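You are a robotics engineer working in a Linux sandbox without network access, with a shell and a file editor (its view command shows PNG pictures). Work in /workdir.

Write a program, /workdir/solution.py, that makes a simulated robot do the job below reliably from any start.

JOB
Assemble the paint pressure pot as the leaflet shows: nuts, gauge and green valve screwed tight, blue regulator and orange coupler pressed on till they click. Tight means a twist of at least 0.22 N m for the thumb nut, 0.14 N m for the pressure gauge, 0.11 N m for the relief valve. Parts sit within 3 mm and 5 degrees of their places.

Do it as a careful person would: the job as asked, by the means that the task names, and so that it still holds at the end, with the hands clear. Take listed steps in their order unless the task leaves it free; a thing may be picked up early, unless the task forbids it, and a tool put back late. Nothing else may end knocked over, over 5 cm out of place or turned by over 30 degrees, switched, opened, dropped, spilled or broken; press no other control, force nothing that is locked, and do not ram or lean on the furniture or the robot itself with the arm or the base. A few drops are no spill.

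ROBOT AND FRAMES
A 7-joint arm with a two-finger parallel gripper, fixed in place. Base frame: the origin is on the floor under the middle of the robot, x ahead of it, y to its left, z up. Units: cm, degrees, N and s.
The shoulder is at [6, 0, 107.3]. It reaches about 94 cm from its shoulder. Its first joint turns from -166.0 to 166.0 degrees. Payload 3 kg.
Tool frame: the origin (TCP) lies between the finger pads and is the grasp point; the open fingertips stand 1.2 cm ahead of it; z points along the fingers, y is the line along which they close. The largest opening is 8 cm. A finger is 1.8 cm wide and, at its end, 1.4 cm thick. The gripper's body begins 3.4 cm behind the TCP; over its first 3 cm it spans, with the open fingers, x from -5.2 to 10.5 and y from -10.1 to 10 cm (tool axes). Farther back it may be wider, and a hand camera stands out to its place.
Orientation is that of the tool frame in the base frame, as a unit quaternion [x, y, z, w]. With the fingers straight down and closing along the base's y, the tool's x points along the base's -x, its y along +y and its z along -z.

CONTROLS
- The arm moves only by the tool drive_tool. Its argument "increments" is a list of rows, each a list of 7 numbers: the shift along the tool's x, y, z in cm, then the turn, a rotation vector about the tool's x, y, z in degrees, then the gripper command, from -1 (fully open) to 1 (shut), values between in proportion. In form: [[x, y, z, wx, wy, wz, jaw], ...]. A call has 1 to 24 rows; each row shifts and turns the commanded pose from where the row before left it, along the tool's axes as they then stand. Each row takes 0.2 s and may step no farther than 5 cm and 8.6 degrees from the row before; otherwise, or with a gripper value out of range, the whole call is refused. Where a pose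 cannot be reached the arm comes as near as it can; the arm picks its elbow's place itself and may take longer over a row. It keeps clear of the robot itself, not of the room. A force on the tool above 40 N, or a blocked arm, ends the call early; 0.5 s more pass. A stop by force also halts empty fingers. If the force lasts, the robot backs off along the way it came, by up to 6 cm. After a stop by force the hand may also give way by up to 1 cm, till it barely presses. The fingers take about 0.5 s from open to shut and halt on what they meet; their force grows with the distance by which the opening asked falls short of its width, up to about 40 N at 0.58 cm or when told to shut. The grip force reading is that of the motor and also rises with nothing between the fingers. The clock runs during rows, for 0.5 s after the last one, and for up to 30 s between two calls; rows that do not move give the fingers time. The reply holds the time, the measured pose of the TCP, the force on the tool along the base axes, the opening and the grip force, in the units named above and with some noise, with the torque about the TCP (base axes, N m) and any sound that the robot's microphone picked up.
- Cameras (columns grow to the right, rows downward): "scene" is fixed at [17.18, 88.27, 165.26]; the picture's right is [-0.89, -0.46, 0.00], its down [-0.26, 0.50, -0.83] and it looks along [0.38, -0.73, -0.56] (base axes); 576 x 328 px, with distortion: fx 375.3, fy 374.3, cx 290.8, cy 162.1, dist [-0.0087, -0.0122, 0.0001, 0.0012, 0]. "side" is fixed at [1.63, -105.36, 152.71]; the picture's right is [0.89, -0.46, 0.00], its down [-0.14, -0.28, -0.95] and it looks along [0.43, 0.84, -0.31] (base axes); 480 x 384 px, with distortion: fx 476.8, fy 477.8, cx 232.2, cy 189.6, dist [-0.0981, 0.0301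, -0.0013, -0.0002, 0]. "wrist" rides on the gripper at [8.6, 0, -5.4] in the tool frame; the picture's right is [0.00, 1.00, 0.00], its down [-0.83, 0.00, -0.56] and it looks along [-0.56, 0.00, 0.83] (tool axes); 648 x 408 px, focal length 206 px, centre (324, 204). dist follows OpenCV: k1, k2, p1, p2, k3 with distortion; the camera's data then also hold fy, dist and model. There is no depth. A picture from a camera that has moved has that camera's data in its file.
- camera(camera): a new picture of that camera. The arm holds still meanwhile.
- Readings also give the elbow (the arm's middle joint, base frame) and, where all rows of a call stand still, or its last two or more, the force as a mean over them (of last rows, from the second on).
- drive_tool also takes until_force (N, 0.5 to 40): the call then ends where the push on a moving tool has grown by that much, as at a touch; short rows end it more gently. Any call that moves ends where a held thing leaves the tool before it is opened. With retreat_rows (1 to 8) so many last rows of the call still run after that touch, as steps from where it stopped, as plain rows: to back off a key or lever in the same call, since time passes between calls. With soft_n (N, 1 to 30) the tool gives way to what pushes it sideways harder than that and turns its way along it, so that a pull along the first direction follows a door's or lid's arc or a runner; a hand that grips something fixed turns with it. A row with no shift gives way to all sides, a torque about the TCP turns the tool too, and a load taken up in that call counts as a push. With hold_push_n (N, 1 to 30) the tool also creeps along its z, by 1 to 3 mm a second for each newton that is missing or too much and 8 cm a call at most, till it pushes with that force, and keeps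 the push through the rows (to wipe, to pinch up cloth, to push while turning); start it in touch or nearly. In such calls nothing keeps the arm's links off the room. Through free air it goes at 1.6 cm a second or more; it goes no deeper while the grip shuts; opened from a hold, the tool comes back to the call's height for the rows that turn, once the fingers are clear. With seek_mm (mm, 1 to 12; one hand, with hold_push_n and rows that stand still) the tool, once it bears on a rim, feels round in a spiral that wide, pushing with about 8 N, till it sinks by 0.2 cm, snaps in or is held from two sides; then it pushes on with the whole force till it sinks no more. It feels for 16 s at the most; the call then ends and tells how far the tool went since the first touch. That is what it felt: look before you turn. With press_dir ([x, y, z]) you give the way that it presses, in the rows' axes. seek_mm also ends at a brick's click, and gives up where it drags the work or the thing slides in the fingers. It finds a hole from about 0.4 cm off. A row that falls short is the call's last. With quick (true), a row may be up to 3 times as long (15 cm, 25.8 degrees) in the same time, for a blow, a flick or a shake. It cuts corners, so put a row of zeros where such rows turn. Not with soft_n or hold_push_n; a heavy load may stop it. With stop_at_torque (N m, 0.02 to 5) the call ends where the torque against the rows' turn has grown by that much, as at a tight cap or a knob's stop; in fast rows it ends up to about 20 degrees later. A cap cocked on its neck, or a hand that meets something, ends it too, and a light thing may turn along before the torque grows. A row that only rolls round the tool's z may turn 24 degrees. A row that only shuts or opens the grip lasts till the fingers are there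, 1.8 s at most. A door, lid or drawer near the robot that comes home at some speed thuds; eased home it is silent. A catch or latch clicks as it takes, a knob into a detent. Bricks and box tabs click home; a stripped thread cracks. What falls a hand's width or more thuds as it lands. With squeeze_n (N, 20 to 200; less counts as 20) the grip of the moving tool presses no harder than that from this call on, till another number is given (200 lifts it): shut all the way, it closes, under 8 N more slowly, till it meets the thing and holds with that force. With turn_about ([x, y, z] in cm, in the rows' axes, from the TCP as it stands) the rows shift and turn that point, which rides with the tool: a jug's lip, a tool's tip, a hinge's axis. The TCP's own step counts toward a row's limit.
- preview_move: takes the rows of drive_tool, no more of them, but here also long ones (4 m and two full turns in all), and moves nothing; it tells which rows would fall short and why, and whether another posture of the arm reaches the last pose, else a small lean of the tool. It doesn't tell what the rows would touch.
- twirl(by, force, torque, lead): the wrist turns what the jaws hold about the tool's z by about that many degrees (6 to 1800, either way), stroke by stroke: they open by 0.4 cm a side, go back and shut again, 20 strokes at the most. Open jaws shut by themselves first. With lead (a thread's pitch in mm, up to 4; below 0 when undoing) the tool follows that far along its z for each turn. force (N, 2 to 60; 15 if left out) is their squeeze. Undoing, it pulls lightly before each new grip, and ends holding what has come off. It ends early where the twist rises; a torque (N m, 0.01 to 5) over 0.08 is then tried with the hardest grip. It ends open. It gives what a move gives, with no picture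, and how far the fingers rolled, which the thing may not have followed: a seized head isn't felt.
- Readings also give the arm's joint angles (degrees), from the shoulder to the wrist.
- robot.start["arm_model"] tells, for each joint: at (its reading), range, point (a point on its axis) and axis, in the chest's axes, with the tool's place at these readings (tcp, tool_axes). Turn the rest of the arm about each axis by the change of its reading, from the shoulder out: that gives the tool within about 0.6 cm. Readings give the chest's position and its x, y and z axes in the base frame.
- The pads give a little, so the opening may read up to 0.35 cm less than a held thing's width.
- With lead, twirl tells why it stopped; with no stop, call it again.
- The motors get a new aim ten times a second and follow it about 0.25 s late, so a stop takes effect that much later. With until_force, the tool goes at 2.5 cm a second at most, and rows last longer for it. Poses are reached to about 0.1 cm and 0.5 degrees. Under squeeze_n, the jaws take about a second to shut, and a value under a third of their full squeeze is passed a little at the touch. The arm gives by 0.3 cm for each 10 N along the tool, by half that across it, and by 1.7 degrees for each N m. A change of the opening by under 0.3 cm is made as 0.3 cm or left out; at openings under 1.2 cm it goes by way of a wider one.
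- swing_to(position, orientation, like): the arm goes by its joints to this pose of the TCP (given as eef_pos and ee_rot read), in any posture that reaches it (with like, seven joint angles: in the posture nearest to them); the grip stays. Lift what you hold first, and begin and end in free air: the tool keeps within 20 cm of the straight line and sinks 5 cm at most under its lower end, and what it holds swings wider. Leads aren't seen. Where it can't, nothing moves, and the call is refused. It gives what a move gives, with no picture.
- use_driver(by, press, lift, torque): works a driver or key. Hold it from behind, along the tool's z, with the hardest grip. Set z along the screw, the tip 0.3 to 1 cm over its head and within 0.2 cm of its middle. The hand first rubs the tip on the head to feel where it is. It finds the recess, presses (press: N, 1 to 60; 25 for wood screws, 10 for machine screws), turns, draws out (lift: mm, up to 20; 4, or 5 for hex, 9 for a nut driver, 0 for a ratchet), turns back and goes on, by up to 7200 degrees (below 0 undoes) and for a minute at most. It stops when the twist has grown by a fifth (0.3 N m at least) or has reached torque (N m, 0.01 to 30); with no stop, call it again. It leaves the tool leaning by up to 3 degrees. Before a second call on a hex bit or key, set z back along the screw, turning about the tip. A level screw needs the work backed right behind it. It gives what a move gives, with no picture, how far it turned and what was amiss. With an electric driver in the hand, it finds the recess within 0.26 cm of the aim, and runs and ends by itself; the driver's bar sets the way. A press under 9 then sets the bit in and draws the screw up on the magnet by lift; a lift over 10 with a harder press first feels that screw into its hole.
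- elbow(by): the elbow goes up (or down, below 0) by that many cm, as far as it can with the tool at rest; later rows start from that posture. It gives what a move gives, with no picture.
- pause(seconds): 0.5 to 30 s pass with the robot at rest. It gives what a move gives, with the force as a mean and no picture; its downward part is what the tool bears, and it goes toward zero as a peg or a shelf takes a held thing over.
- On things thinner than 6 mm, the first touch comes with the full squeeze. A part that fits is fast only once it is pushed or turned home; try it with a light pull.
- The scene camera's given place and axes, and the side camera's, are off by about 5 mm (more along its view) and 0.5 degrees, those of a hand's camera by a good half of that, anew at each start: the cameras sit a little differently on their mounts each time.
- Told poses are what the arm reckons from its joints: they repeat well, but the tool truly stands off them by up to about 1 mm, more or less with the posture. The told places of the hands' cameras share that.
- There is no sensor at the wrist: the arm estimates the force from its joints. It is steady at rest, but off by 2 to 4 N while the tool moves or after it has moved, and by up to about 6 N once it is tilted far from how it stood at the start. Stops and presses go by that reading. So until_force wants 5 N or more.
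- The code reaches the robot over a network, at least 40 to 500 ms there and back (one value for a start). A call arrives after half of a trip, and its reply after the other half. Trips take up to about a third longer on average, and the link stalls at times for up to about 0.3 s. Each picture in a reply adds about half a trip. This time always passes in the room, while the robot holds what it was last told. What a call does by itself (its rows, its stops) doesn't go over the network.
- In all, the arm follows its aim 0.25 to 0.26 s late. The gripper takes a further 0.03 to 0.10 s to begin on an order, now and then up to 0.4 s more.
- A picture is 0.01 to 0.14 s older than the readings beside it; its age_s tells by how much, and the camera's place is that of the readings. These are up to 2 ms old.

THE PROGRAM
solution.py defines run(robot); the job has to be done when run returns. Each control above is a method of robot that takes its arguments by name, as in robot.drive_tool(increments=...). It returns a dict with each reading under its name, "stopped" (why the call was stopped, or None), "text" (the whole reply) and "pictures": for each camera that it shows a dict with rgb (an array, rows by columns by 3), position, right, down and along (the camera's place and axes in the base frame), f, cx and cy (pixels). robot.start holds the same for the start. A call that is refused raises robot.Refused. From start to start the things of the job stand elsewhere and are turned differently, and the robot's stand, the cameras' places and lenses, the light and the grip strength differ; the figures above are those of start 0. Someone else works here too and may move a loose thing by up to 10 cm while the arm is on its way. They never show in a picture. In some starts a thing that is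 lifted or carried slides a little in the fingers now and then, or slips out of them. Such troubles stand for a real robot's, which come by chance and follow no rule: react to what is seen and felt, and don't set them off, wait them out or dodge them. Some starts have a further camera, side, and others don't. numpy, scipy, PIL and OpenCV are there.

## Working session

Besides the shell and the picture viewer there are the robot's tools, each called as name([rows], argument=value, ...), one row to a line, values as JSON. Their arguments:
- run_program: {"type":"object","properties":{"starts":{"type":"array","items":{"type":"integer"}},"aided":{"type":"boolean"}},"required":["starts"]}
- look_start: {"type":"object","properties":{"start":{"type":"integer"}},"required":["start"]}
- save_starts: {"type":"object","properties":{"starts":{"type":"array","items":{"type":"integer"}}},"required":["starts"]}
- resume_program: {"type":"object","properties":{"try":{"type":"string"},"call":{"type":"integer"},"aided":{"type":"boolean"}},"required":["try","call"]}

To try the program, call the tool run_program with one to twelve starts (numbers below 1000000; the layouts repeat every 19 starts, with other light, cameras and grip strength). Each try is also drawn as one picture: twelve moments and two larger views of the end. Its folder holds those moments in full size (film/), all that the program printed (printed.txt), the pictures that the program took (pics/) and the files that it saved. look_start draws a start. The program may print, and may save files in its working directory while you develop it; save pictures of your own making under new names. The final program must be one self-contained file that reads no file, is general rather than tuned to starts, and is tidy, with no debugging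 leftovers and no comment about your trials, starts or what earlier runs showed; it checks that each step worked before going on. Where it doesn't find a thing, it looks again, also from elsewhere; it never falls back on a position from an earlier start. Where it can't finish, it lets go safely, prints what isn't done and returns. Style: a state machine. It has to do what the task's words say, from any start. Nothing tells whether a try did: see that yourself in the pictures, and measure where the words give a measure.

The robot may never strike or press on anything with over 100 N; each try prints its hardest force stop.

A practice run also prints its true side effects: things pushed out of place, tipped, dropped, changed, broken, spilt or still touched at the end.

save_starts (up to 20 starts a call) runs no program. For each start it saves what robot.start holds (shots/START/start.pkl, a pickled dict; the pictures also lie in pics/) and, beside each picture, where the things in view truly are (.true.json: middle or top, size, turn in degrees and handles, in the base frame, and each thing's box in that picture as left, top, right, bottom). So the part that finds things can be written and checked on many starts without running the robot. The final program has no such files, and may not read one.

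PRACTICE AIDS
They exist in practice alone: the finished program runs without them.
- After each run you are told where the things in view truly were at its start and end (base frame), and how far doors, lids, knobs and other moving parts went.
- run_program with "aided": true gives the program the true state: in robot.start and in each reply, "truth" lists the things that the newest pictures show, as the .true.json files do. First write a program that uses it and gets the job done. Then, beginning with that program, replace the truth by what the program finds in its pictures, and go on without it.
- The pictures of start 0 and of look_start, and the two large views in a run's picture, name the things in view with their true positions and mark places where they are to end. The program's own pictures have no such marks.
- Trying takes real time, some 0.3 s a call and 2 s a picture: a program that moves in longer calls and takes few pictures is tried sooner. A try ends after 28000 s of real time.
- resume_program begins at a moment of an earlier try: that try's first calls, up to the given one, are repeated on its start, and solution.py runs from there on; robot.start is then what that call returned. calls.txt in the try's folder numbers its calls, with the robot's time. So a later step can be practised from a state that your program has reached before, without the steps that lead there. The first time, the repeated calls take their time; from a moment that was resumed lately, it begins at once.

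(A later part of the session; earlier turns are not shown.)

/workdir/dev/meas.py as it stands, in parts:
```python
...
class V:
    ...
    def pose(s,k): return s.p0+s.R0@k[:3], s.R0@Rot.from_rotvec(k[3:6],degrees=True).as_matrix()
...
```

run_program(starts=[38,39,40,42,43,45,46,47], aided=true)

```text
start 38: the program ran to its end; ended at 259 s after 221 calls; force stops 0; side effects: none; picture: runs/017_start38/film.png
truly, at the start (base frame, cm): lid gasket middle [75.0, -22.3, 98.7], turned -90.0 degrees; pot liner middle [64.0, -8.0, 102.3], turned -90.0 degrees; pot lid middle [72.5, 43.0, 99.9], turned -90.0 degrees; brass washer middle [51.5, 48.5, 98.5], turned -90.0 degrees; brass washer middle [51.5, 41.5, 98.5], turned -90.0 degrees; brass washer middle [51.5, 34.5, 98.5], turned -90.0 degrees; pickup tube middle [60.5, -21.0, 104.8], turned -90.0 degrees; thumb nut middle [57.5, 48.3, 98.9], turned -90.0 degrees; thumb nut middle [57.5, 41.3, 98.9], turned -90.0 degrees; thumb nut middle [57.5, 34.3, 98.9], turned -90.0 degrees; pressure gauge middle [52.0, -20.0, 99.8], turned -90.0 degrees; relief valve middle [52.0, -13.5, 99.6], turned -90.0 degrees; air regulator middle [52.0, -27.0, 100.2], turned -90.0 degrees; hose coupler middle [52.0, -7.5, 99.4], turned -90.0 degrees; pressure pot body middle [60.5, 11.5, 103.6], turned -90.0 degrees; leaflet middle [83.7, 11.5, 115.4], turned -90.0 degrees
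truly, at the end (base frame, cm): lid gasket middle [75.2, -22.3, 98.7], turned -92.0 degrees; pot liner middle [64.2, -8.3, 102.3], turned -91.0 degrees; pot lid middle [72.6, 43.0, 99.9], turned -88.0 degrees; brass washer middle [51.5, 48.5, 98.5], turned -90.0 degrees; brass washer middle [51.5, 41.5, 98.5], turned -90.0 degrees; brass washer middle [51.5, 34.4, 98.5], turned -90.0 degrees; pickup tube middle [60.5, -21.0, 104.8], turned -90.0 degrees; thumb nut middle [57.5, 48.3, 98.9], turned -90.0 degrees; thumb nut middle [57.5, 41.3, 98.9], turned -90.0 degrees; thumb nut middle [57.5, 34.2, 98.9], turned -90.0 degrees; pressure gauge middle [52.1, -20.1, 99.8], turned -90.0 degrees; relief valve middle [52.1, -13.5, 99.6], turned -90.0 degrees; air regulator middle [52.0, -27.1, 100.2], turned -90.0 degrees; hose coupler middle [52.0, -7.5, 99.4], turned -90.0 degrees; brass knob middle [74.4, -36.8, 93.4], turned -90.0 degrees; cordless driver battery catch middle [76.4, -43.7, 94.6], turned to -0.0 degrees (shut 0.0, open 20.0)
truly, parts that move: palm sander switch turns from 0 (shut) to 50 (open) degrees: -0 at the start, -0 to -0 on the way, -0 at the end; cordless driver battery catch turns from 0 (shut) to 20 (open) degrees: -0 at the start, -0 to -0 on the way, -0 at the end
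end 258.6

start 39: the program ran to its end; ended at 316 s after 217 calls; force stops 0; side effects: none; picture: runs/017_start39/film.png
truly, at the start (base frame, cm): lid gasket middle [75.0, -22.3, 98.7], turned -90.0 degrees; pot liner middle [64.0, -8.0, 102.3], turned -90.0 degrees; pot lid middle [72.5, 43.0, 99.9], turned -90.0 degrees; brass washer middle [51.5, 48.5, 98.5], turned -90.0 degrees; brass washer middle [51.5, 41.5, 98.5], turned -90.0 degrees; brass washer middle [51.5, 34.5, 98.5], turned -90.0 degrees; pickup tube middle [60.5, -21.0, 104.8], turned -90.0 degrees; thumb nut middle [57.5, 48.3, 98.9], turned -90.0 degrees; thumb nut middle [57.5, 41.3, 98.9], turned -90.0 degrees; thumb nut middle [57.5, 34.3, 98.9], turned -90.0 degrees; pressure gauge middle [52.0, -20.0, 99.8], turned -90.0 degrees; relief valve middle [52.0, -13.5, 99.6], turned -90.0 degrees; air regulator middle [52.0, -27.0, 100.2], turned -90.0 degrees; hose coupler middle [52.0, -7.5, 99.4], turned -90.0 degrees
truly, at the end (base frame, cm): lid gasket middle [75.1, -22.4, 98.7], turned -91.0 degrees; pot liner middle [64.1, -8.4, 102.3], turned -90.0 degrees; pot lid middle [72.6, 42.9, 99.9], turned -88.0 degrees; brass washer middle [51.5, 48.4, 98.5], turned -90.0 degrees; brass washer middle [51.5, 41.4, 98.5], turned -83.0 degrees; brass washer middle [51.5, 34.4, 98.5], turned -90.0 degrees; pickup tube middle [60.5, -21.0, 104.8], turned -59.0 degrees; thumb nut middle [57.5, 48.3, 98.9], turned -90.0 degrees; thumb nut middle [57.5, 41.1, 98.9], turned -89.0 degrees; thumb nut middle [57.5, 34.1, 98.9], turned -90.0 degrees; pressure gauge middle [52.0, -20.1, 99.8], turned -90.0 degrees; relief valve middle [52.0, -13.5, 99.6], turned -90.0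 degrees; air regulator middle [51.9, -27.1, 100.2], turned -82.0 degrees; hose coupler middle [53.9, -1.9, 99.4], turned -36.0 degrees; brass knob middle [74.4, -36.8, 93.4], turned -90.0 degrees; cordless driver battery catch middle [76.4, -43.7, 94.6], turned to -0.0 degrees (shut 0.0, open 20.0)
truly, parts that move: palm sander switch turns from 0 (shut) to 50 (open) degrees: -0 at the start, -0 to -0 on the way, -0 at the end; cordless driver battery catch turns from 0 (shut) to 20 (open) degrees: -0 at the start, -0 to -0 on the way, -0 at the end
   STOP stopped in row 4: the held thing left the tool; the commanded pose is now the measured one [ 56.05   4.24 118.78] 0.0 284.9 ['heard: thud']
coupler LOST in pot height 19.4 away 12.5 1.9 0.0
   lies (array([1.9, 5.6, 0. ]), 0)
regulator look SLID [0.01 0.04 0.16] tilt 1 yaw 8.0 gap 3.06 2.7 303.3
regulator look2 SLID [0.01 0.09 0.17] tilt 1 yaw 8.0 gap 3.06 2.7 308.5
end 315.7

start 40: the program ran to its end; ended at 274 s after 209 calls; force stops 0; side effects: none; picture: runs/017_start40/film.png
truly, at the start (base frame, cm): lid gasket middle [75.0, -27.3, 98.7], turned -90.0 degrees; pot liner middle [64.0, -13.0, 102.3], turned -90.0 degrees; pot lid middle [72.5, 38.0, 99.9], turned -90.0 degrees; brass washer middle [51.5, 43.5, 98.5], turned -90.0 degrees; brass washer middle [51.5, 36.5, 98.5], turned -90.0 degrees; brass washer middle [51.5, 29.5, 98.5], turned -90.0 degrees; pickup tube middle [60.5, -26.0, 104.8], turned -90.0 degrees; thumb nut middle [57.5, 43.3, 98.9], turned -90.0 degrees; thumb nut middle [57.5, 36.3, 98.9], turned -90.0 degrees; thumb nut middle [57.5, 29.3, 98.9], turned -90.0 degrees; pressure gauge middle [52.0, -25.0, 99.8], turned -90.0 degrees; relief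 valve middle [52.0, -18.5, 99.6], turned -90.0 degrees; air regulator middle [52.0, -32.0, 100.2], turned -90.0 degrees; hose coupler middle [52.0, -12.5, 99.4], turned -90.0 degrees
truly, at the end (base frame, cm): lid gasket middle [75.2, -27.4, 98.7], turned -91.0 degrees; pot liner middle [64.2, -13.4, 102.3], turned -92.0 degrees; pot lid middle [72.7, 37.9, 99.9], turned -88.0 degrees; brass washer middle [51.4, 43.4, 98.5], turned -90.0 degrees; brass washer middle [51.5, 36.4, 98.5], turned -90.0 degrees; brass washer middle [51.5, 29.3, 98.5], turned -90.0 degrees; pickup tube middle [60.5, -26.0, 104.8], turned -90.0 degrees; thumb nut middle [57.5, 43.3, 98.9], turned -90.0 degrees; thumb nut middle [57.6, 36.2, 98.9], turned -91.0 degrees; thumb nut middle [53.3, 21.6, 98.9], turned -89.0 degrees; pressure gauge middle [52.0, -25.1, 99.8], turned -90.0 degrees; relief valve middle [52.0, -18.5, 99.6], turned -90.0 degrees; air regulator middle [52.1, -32.0, 100.2], turned -90.0 degrees; hose coupler middle [52.0, -12.6, 99.4], turned -90.0 degrees; brass knob middle [74.4, -41.8, 93.4], turned -90.0 degrees; cordless driver battery catch middle [76.4, -48.7, 94.6], turned to -0.0 degrees (shut 0.0, open 20.0)
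truly, parts that move: palm sander switch turns from 0 (shut) to 50 (open) degrees: -0 at the start, -0 to -0 on the way, -0 at the end; cordless driver battery catch turns from 0 (shut) to 20 (open) degrees: -0 at the start, -0 to -0 on the way, -0 at the end
liner MOVED late [ 0.2 -0.4  0. ] 0.49
lid look2 SLID [-0.01  0.02  0.24] tilt 0 yaw 2.0 gap 2.97 2.97 60.9
nut MOVED [-3.2 -5.8 -0. ] 1.0 0 140.1
end 273.7

start 42: the program ran to its end; ended at 271 s after 215 calls; force stops 0; side effects: none; picture: runs/017_start42/film.png
truly, at the start (base frame, cm): lid gasket middle [65.3, 33.7, 98.7], turned -45.0 degrees; pot liner middle [47.4, 36.1, 102.3], turned -45.0 degrees; pot lid middle [17.3, 78.1, 99.9], turned -45.0 degrees; brass washer middle [-1.4, 67.2, 98.5], turned -45.0 degrees; brass washer middle [3.5, 62.2, 98.5], turned -45.0 degrees; brass washer middle [8.5, 57.3, 98.5], turned -45.0 degrees; pickup tube middle [54.1, 24.4, 104.8], turned -45.0 degrees; thumb nut middle [2.9, 71.3, 98.9], turned -45.0 degrees; thumb nut middle [7.9, 66.4, 98.9], turned -45.0 degrees; thumb nut middle [12.8, 61.4, 98.9], turned -45.0 degrees; pressure gauge middle [47.4, 19.1, 99.8], turned -45.0 degrees; relief valve middle [42.8, 23.7, 99.6], turned -45.0 degrees; air regulator middle [52.3, 14.1, 100.2], turned -45.0 degrees; hose coupler middle [38.5, 27.9, 99.4], turned -45.0 degrees; pressure pot body middle [31.1, 47.4, 103.6], turned -45.0 degrees; leaflet middle [47.5, 63.8, 115.4], turned -45.0 degrees
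truly, at the end (base frame, cm): lid gasket middle [65.5, 33.7, 98.7], turned -46.0 degrees; pot liner middle [47.7, 35.9, 102.3], turned -46.0 degrees; pot lid middle [17.4, 78.1, 99.9], turned -43.0 degrees; brass washer middle [-1.4, 67.1, 98.5], turned -45.0 degrees; brass washer middle [3.6, 62.2, 98.5], turned -45.0 degrees; brass washer middle [8.6, 57.2, 98.5], turned -45.0 degrees; pickup tube middle [54.0, 24.4, 104.8], turned -38.0 degrees; thumb nut middle [2.9, 71.3, 98.9], turned -45.0 degrees; thumb nut middle [8.0, 66.3, 98.9], turned -45.0 degrees; thumb nut middle [12.9, 61.3, 98.9], turned -45.0 degrees; pressure gauge middle [47.4, 19.0, 99.8], turned -42.0 degrees; relief valve middle [42.8, 23.7, 99.6], turned -45.0 degrees; air regulator middle [52.4, 14.1, 100.2], turned -43.0 degrees; hose coupler middle [38.6, 27.9, 99.4], turned -37.0 degrees; brass knob middle [75.1, 23.1, 93.4], turned -45.0 degrees; cordless driver battery catch middle [81.4, 19.6, 94.6], turned to -0.0 degrees (shut 0.0, open 20.0)
truly, parts that move: palm sander switch turns from 0 (shut) to 50 (open) degrees: -0 at the start, -0 to -0 on the way, -0 at the end; cordless driver battery catch turns from 0 (shut) to 20 (open) degrees: -0 at the start, -0 to -0 on the way, -0 at the end
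valve look SLID [ 0.    0.13 -0.08] tilt 3 yaw 0.0 gap 2.54 2.54 188.4
   STOP stopped in row 1: the held thing left the tool; the commanded pose is now the measured one [ 54.14  24.29 114.46] 0.0 226.3 []
tube LOST in up height 3.8 away 0.0 2.21 0.0
   lies (array([-0.1,  0.1,  0. ]), 0)
regulator look SLID [-0.08  0.07  0.29] tilt 1 yaw 2.0 gap 3.08 2.73 259.4
regulator look2 SLID [-0.05 -0.01  0.25] tilt 1 yaw 2.0 gap 3.08 2.73 264.8
end 270.4

start 43: the program ran to its end; ended at 319 s after 221 calls; force stops 0; side effects: none; picture: runs/017_start43/film.png
truly, at the start (base frame, cm): lid gasket middle [65.3, 26.7, 98.7], turned -45.0 degrees; pot liner middle [47.4, 29.0, 102.3], turned -45.0 degrees; pot lid middle [17.3, 71.1, 99.9], turned -45.0 degrees; brass washer middle [-1.4, 60.1, 98.5], turned -45.0 degrees; brass washer middle [3.5, 55.2, 98.5], turned -45.0 degrees; brass washer middle [8.5, 50.2, 98.5], turned -45.0 degrees; pickup tube middle [54.1, 17.3, 104.8], turned -45.0 degrees; thumb nut middle [2.9, 64.2, 98.9], turned -45.0 degrees; thumb nut middle [7.9, 59.3, 98.9], turned -45.0 degrees; thumb nut middle [12.8, 54.3, 98.9], turned -45.0 degrees; pressure gauge middle [47.4, 12.0, 99.8], turned -45.0 degrees; relief valve middle [42.8, 16.6, 99.6], turned -45.0 degrees; air regulator middle [52.3, 7.1, 100.2], turned -45.0 degrees; hose coupler middle [38.5, 20.9, 99.4], turned -45.0 degrees
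truly, at the end (base frame, cm): lid gasket middle [65.7, 26.8, 98.7], turned -55.0 degrees; pot liner middle [47.7, 28.8, 102.3], turned -45.0 degrees; pot lid middle [17.5, 71.0, 99.9], turned -43.0 degrees; brass washer middle [-1.4, 60.0, 98.5], turned -45.0 degrees; brass washer middle [3.6, 55.2, 98.5], turned -45.0 degrees; brass washer middle [8.6, 50.1, 98.5], turned -45.0 degrees; pickup tube middle [54.0, 17.3, 104.8], turned -45.0 degrees; thumb nut middle [2.9, 64.2, 98.9], turned -45.0 degrees; thumb nut middle [7.9, 59.2, 98.9], turned -45.0 degrees; thumb nut middle [12.9, 54.2, 98.9], turned -45.0 degrees; pressure gauge middle [47.4, 12.0, 99.8], turned -45.0 degrees; relief valve middle [42.8, 16.6, 99.6], turned -45.0 degrees; air regulator middle [52.4, 7.0, 100.2], turned -42.0 degrees; hose coupler middle [38.6, 20.8, 99.4], turned -45.0 degrees; brass knob middle [75.1, 16.0, 93.4], turned -45.0 degrees; cordless driver battery catch middle [81.4, 12.6, 94.6], turned to -0.0 degrees (shut 0.0, open 20.0)
truly, parts that move: palm sander switch turns from 0 (shut) to 50 (open) degrees: -0 at the start, -0 to -0 on the way, -0 at the end; cordless driver battery catch turns from 0 (shut) to 20 (open) degrees: -0 at the start, -0 to -0 on the way, -0 at the end
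gasket look2 SLID [-0.21 -0.01  0.57] tilt 2 yaw -7.0 gap 1.57 1.5 19.8
end 318.7

start 45: the program ran to its end; ended at 292 s after 221 calls; force stops 0; side effects: none; picture: runs/017_start45/film.png
truly, at the start (base frame, cm): lid gasket middle [75.0, -22.3, 98.7], turned -90.0 degrees; pot liner middle [64.0, -8.0, 102.3], turned -90.0 degrees; pot lid middle [72.5, 43.0, 99.9], turned -90.0 degrees; brass washer middle [51.5, 48.5, 98.5], turned -90.0 degrees; brass washer middle [51.5, 41.5, 98.5], turned -90.0 degrees; brass washer middle [51.5, 34.5, 98.5], turned -90.0 degrees; pickup tube middle [60.5, -21.0, 104.8], turned -90.0 degrees; thumb nut middle [57.5, 48.3, 98.9], turned -90.0 degrees; thumb nut middle [57.5, 41.3, 98.9], turned -90.0 degrees; thumb nut middle [57.5, 34.3, 98.9], turned -90.0 degrees; pressure gauge middle [52.0, -20.0, 99.8], turned -90.0 degrees; relief valve middle [52.0, -13.5, 99.6], turned -90.0 degrees; air regulator middle [52.0, -27.0, 100.2], turned -90.0 degrees; hose coupler middle [52.0, -7.5, 99.4], turned -90.0 degrees; pressure pot body middle [60.5, 11.5, 103.6], turned -90.0 degrees; leaflet middle [83.7, 11.5, 115.4], turned -90.0 degrees
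truly, at the end (base frame, cm): lid gasket middle [75.0, -22.4, 98.7], turned -90.0 degrees; pot liner middle [64.0, -8.4, 102.3], turned -90.0 degrees; pot lid middle [72.6, 43.0, 99.9], turned -88.0 degrees; brass washer middle [51.5, 48.4, 98.5], turned -90.0 degrees; brass washer middle [51.5, 41.4, 98.5], turned -90.0 degrees; brass washer middle [51.5, 34.4, 98.5], turned -90.0 degrees; pickup tube middle [60.5, -21.0, 104.8], turned -90.0 degrees; thumb nut middle [57.5, 48.3, 98.9], turned -90.0 degrees; thumb nut middle [57.5, 41.1, 98.9], turned -90.0 degrees; thumb nut middle [57.6, 34.2, 98.9], turned -90.0 degrees; pressure gauge middle [52.0, -20.1, 99.8], turned -87.0 degrees; relief valve middle [52.0, -13.6, 99.6], turned -98.0 degrees; air regulator middle [52.0, -27.1, 100.2], turned -90.0 degrees; hose coupler middle [52.0, -7.6, 99.4], turned -74.0 degrees; brass knob middle [74.4, -36.8, 93.4], turned -90.0 degrees; cordless driver battery catch middle [76.4, -43.7, 94.6], turned to -0.0 degrees (shut 0.0, open 20.0)
truly, parts that move: palm sander switch turns from 0 (shut) to 50 (open) degrees: -0 at the start, -0 to -0 on the way, -0 at the end; cordless driver battery catch turns from 0 (shut) to 20 (open) degrees: -0 at the start, -0 to -0 on the way, -0 at the end
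gasket look2 SLID [-0.14  0.1   0.25] tilt 0 yaw 0.0 gap 1.6 1.6 17.4
liner MOVED late [ 0.  -0.4  0. ] 0.5
gauge look SLID [-0.02 -0.03  0.16] tilt 0 yaw 3.0 gap 3.95 3.93 213.8
gauge look2 SLID [0.04 0.07 0.18] tilt 0 yaw 3.0 gap 3.95 3.93 218.4
   STOP stopped in row 4: the force on the tool changed by as much as was asked; the commanded pose now lies on the ro [ 52.08 -20.16 101.77] 3.93 221.3 []
end 291.5

start 46: the program ran to its end; ended at 262 s after 203 calls; force stops 0; side effects: none; picture: runs/017_start46/film.png
truly, at the start (base frame, cm): lid gasket middle [72.3, 26.7, 98.7], turned -45.0 degrees; pot liner middle [54.4, 29.0, 102.3], turned -45.0 degrees; pot lid middle [24.4, 71.1, 99.9], turned -45.0 degrees; brass washer middle [5.6, 60.1, 98.5], turned -45.0 degrees; brass washer middle [10.6, 55.2, 98.5], turned -45.0 degrees; brass washer middle [15.5, 50.2, 98.5], turned -45.0 degrees; pickup tube middle [61.2, 17.3, 104.8], turned -45.0 degrees; thumb nut middle [10.0, 64.2, 98.9], turned -45.0 degrees; thumb nut middle [14.9, 59.3, 98.9], turned -45.0 degrees; thumb nut middle [19.9, 54.3, 98.9], turned -45.0 degrees; pressure gauge middle [54.4, 12.0, 99.8], turned -45.0 degrees; relief valve middle [49.8, 16.6, 99.6], turned -45.0 degrees; air regulator middle [59.4, 7.1, 100.2], turned -45.0 degrees; hose coupler middle [45.6, 20.9, 99.4], turned -45.0 degrees; pressure pot body middle [38.2, 40.3, 103.6], turned -45.0 degrees
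truly, at the end (base frame, cm): lid gasket middle [72.3, 26.4, 98.7], turned -43.0 degrees; pot liner middle [57.9, 24.4, 102.3], turned -55.0 degrees; pot lid middle [24.6, 71.0, 99.9], turned -43.0 degrees; brass washer middle [5.7, 60.0, 98.5], turned -45.0 degrees; brass washer middle [10.7, 55.1, 98.5], turned -44.0 degrees; brass washer middle [15.6, 50.1, 98.5], turned -45.0 degrees; pickup tube middle [61.2, 17.4, 104.8], turned -37.0 degrees; thumb nut middle [10.0, 64.2, 98.9], turned -45.0 degrees; thumb nut middle [8.9, 58.3, 98.9], turned -43.0 degrees; thumb nut middle [20.1, 54.2, 98.9], turned -45.0 degrees; pressure gauge middle [54.5, 12.0, 99.8], turned -45.0 degrees; relief valve middle [49.9, 16.6, 99.6], turned -45.0 degrees; air regulator middle [59.4, 7.2, 100.2], turned -45.0 degrees; hose coupler middle [45.6, 20.8, 99.4], turned -45.0 degrees; brass knob middle [82.2, 16.0, 93.4], turned -45.0 degrees; cordless driver battery catch middle [88.5, 12.6, 94.6], turned to -0.0 degrees (shut 0.0, open 20.0)
truly, parts that move: palm sander switch turns from 0 (shut) to 50 (open) degrees: -0 at the start, -0 to -0 on the way, -0 at the end; cordless driver battery catch turns from 0 (shut) to 20 (open) degrees: -0 at the start, -0 to -0 on the way, -0 at the end
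gasket look SLID [-0.17 -0.05 -0.01] tilt 0 yaw 2.0 gap 1.6 1.58 13.0
liner MOVED late [-0.2 -0.4  0. ] 0.49
   STOP stopped in row 1: the held thing left the tool; the commanded pose is now the measured one [ 58.18  25.05 111.18] 0.0 31.8 []
liner LOST in up height 4.0 away 0.1 0.49 0.0
   lies (array([-0.8, -5.7,  0. ]), 0)
nut MOVED [-5.   3.6 -0. ] 2.0 0 150.1
gauge look2 SLID [-0.16  0.01 -0.01] tilt 2 yaw 0.0 gap 3.96 3.96 190.5
end 261.5

start 47: the program ran to its end; ended at 311 s after 221 calls; force stops 0; side effects: none; picture: runs/017_start47/film.png
truly, at the start (base frame, cm): lid gasket middle [65.3, 19.6, 98.7], turned -45.0 degrees; pot liner middle [47.4, 21.9, 102.3], turned -45.0 degrees; pot lid middle [17.3, 64.0, 99.9], turned -45.0 degrees; brass washer middle [-1.4, 53.0, 98.5], turned -45.0 degrees; brass washer middle [3.5, 48.1, 98.5], turned -45.0 degrees; brass washer middle [8.5, 43.1, 98.5], turned -45.0 degrees; pickup tube middle [54.1, 10.3, 104.8], turned -45.0 degrees; thumb nut middle [2.9, 57.2, 98.9], turned -45.0 degrees; thumb nut middle [7.9, 52.2, 98.9], turned -45.0 degrees; thumb nut middle [12.8, 47.3, 98.9], turned -45.0 degrees; pressure gauge middle [47.4, 5.0, 99.8], turned -45.0 degrees; relief valve middle [42.8, 9.6, 99.6], turned -45.0 degrees; air regulator middle [52.3, 0.0, 100.2], turned -45.0 degrees; hose coupler middle [38.5, 13.8, 99.4], turned -45.0 degrees; pressure pot body middle [31.1, 33.2, 103.6], turned -45.0 degrees; pressure pot work board middle [37.8, 40.0, 97.0], turned -45.0 degrees
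truly, at the end (base frame, cm): lid gasket middle [65.3, 19.6, 98.7], turned -45.0 degrees; pot liner middle [47.6, 21.7, 102.3], turned -44.0 degrees; pot lid middle [17.3, 64.0, 99.9], turned -43.0 degrees; brass washer middle [-1.4, 53.0, 98.5], turned -45.0 degrees; brass washer middle [3.5, 48.1, 98.5], turned -45.0 degrees; brass washer middle [8.6, 43.1, 98.5], turned -45.0 degrees; pickup tube middle [54.1, 10.3, 104.8], turned -45.0 degrees; thumb nut middle [2.9, 57.2, 98.9], turned -45.0 degrees; thumb nut middle [7.9, 52.2, 98.9], turned -45.0 degrees; thumb nut middle [12.8, 47.2, 98.9], turned -45.0 degrees; pressure gauge middle [47.3, 5.0, 99.8], turned -45.0 degrees; relief valve middle [42.7, 9.6, 99.6], turned -45.0 degrees; air regulator middle [52.3, 0.0, 100.2], turned -45.0 degrees; hose coupler middle [38.5, 13.8, 99.4], turned -45.0 degrees; brass knob middle [75.1, 8.9, 93.4], turned -45.0 degrees; brass knob middle [78.5, 12.3, 93.4], turned -45.0 degrees
truly, parts that move: palm sander switch turns from 0 (shut) to 50 (open) degrees: -0 at the start, -0 to -0 on the way, -0 at the end; cordless driver battery catch turns from 0 (shut) to 20 (open) degrees: -0 at the start, -0 to -0 on the way, -0 at the end
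end 311.4
```

```bash
cd /workdir
cat > dev/pk.py <<'E'
import sys,pickle,numpy as np,cv2
def load(f): return pickle.load(open(f,'rb'))
if __name__=='__main__':
    out,cols,scale=sys.argv[1],int(sys.argv[2]),float(sys.argv[3]); ims=[]
    for f in sys.argv[4:]:
        im=np.ascontiguousarray(load(f)['pictures']['wrist']['rgb'][::-1,::-1,::-1]); im=cv2.resize(im,None,fx=scale,fy=scale,interpolation=cv2.INTER_AREA if scale<1 else cv2.INTER_CUBIC)
        cv2.putText(im,f.replace('runs/','')[:-4],(3,12),0,0.4,(0,0,255)); ims.append(im)
    while len(ims)%cols: ims.append(ims[0]*0)
    cv2.imwrite(out,np.vstack([np.hstack(ims[i:i+cols]) for i in range(0,len(ims),cols)]))
E
r=runs/017_start43; python3 dev/pk.py v/a.png 3 1 $r/0gasket_a.pkl $r/0gasket_b.pkl $r/0gasket_look.pkl $r/1liner_a.pkl $r/1liner_b.pkl $r/1liner_look.pkl $r/2lid_a.pkl $r/2lid_b.pkl $r/2lid_look.pkl runs/008_start0/l2.pkl runs/008_start0/l4.pkl runs/009_start0/d3.pkl
python3 - <<'E'
import pickle,numpy as np,glob
for s in range(19):
    d=pickle.load(open(f'/workdir/shots/{s}/start.pkl','rb')); print(s,d['chest position'],d['chest axes'][0],d['eef_pos'],list(d['pictures']),d['pictures']['wrist']['f'],d['pictures']['wrist']['rgb'].shape) if s%3==0 else 0
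print(d['arm_model']); print({k:v for k,v in d['pictures']['wrist'].items() if k!='rgb'})
for f in sorted(glob.glob('/workdir/runs/017_start*/1liner_b.pkl')+glob.glob('/workdir/runs/017_start*/0gasket_b.pkl'),key=lambda f:f[-10:]):
    d=pickle.load(open(f,'rb')); p,R,g=d['pose']; n='liner' if 'liner' in f else 'gasket'; t=[t for t in d['truth'] if n in t['name']][0]; print(n,(R.T@(np.array(t['centre'])-p)).round(2),g,end='; ')
E
grep -n "sank\|seek\|first touch" runs/01[0-4]_start0/printed.txt | cut -c1-420 | head
```

```text
0 [0.01, 0.02, 107.31] [1.0, -0.0002, 0.0] [37.47, -12.11, 135.5] ['scene', 'wrist', 'side'] 206.2 (408, 648, 3)
3 [-0.01, 0.0, 107.31] [1.0, 0.0, 0.0] [1.53, 48.51, 135.29] ['scene', 'wrist', 'side'] 206.2 (408, 648, 3)
6 [-0.0, -0.02, 107.29] [1.0, 0.0, 0.0] [12.54, 53.64, 128.46] ['scene', 'wrist', 'side'] 206.2 (408, 648, 3)
9 [0.01, -0.01, 107.31] [1.0, 0.0, 0.0] [27.24, 30.08, 134.87] ['scene', 'wrist', 'side'] 206.2 (408, 648, 3)
12 [-0.01, 0.01, 107.3] [1.0, 0.0, 0.0] [16.13, 37.59, 134.84] ['scene', 'wrist', 'side'] 206.2 (408, 648, 3)
15 [0.01, -0.01, 107.31] [1.0, 0.0, 0.0] [30.12, 24.18, 128.72] ['scene', 'wrist', 'side'] 206.2 (408, 648, 3)
18 [-0.01, -0.0, 107.29] [1.0, 0.0, 0.0] [45.51, -5.45, 135.68] ['scene', 'wrist', 'side'] 206.2 (408, 648, 3)
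{'at': [-0.29, -22.6, -5.35, 99.36, -2.1, 103.14, -5.7], 'range': [[-164.0, 164.0], [-99.0, 99.0], [-164.0, 164.0], [6.0, 174.0], [-164.0, 164.0], [-33.0, 179.0], [-209.0, 119.0]], 'point': [[6.0, 0.0, 0.0], [6.0, 0.0, 0.0], [-6.14, 0.06, 29.17], [1.44, -0.75, 32.33], [36.75, -4.58, 49.09], [36.75, -4.58, 49.09], [45.51, -5.45, 38.39]], 'axis': [[0.0, 0.0, 1.0], [0.005, 1.0, 0.0], [-0.3843, 0.0019, 0.9232], [0.091, 0.9952, 0.0358], [0.969, -0.0968, 0.2274], [0.0994, 0.995, 0.0001], [0.0002, 0.0001, -1.0]], 'slides': [False, False, False, False, False, False, False], 'tcp': [45.51, -5.45, 28.39], 'tool_axes': [[-1.0, 0.0002, -0.0002], [0.0002, 1.0, 0.0001], [0.0002, 0.0001, -1.0]]}
{'position': array([ 36.94,  -5.36, 141.08]), 'right': array([ 1.8e-03,  1.0e+00, -2.0e-04]), 'down': array([ 0.8259, -0.0014,  0.5639]), 'along': array([ 0.5639, -0.0011, -0.8259]), 'f': 206.2, 'cx': 324.0, 'cy': 204.0, 'age_s': 0.052}
liner [-0.03  5.15  4.97] 0.51; liner [0.01 5.11 4.92] 0.49; liner [0.05 5.2  4.94] 0.52; liner [-0.11  5.27  4.85] 0.5; liner [-0.02  5.16  4.9 ] 0.5; liner [-0.05  5.1   4.95] 0.49; liner [-0.1   5.09  4.94] 0.51; liner [0.11 5.09 4.91] 0.49; gasket [-0.    6.72  0.7 ] 1.57; gasket [-0.01  6.63  0.93] 1.56; gasket [-0.01  6.76  0.85] 1.61; gasket [-0.06  6.81  0.94] 1.55; gasket [-0.    6.82  0.82] 1.6; gasket [-0.06  6.76  0.82] 1.58; gasket [-0.08  6.67  0.81] 1.59; gasket [0.17 6.67 0.77] 1.6; runs/011_start0/printed.txt:1:    [ 56.43   4.57 109.42] [ 0.8 -0.4  0.7] [0.3, 0.24, 0.08] 2.11 18.6 187.3 stopped in row 4: it sank and bears again, or is held from two sides; the commanded pose is now the measured one ['mean force: [0.71, 0.55, 3.13]', 'the tool went since the first touch: [-0.08, 0.19, -1.25]', 'stopped in row 4: it sank and bears again, or is held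 from two sides; the commanded pose is now the me
runs/014_start0/printed.txt:37:    [ 56.1   11.91 114.18] [2.  1.1 1.4] [0.15, 0.15, -0.05] 2.52 18.0 324.8 stopped in row 4: it sank and bears again, or is held from two sides; the commanded pose is now the measured one ['mean force: [0.17, 1.84, 5.84]', 'the tool went since the first touch: [0.17, 0.2, -0.44]', 'stopped in row 4: it sank and bears again, or is held from two sides; the commanded pose is now the meas
runs/014_start0/printed.txt:87:    [ 63.09  15.72 114.62] [-0.9 -0.6  0.6] [0.16, 0.04, 0.1] 3.96 18.9 471.0 stopped in row 4: it sank and bears again, or is held from two sides; the commanded pose is now the measured one ['mean force: [0.08, -0.18, 3.25]', 'the tool went since the first touch: [0.12, -0.06, -0.51]', 'stopped in row 4: it sank and bears again, or is held from two sides; the commanded pose is now the 
```

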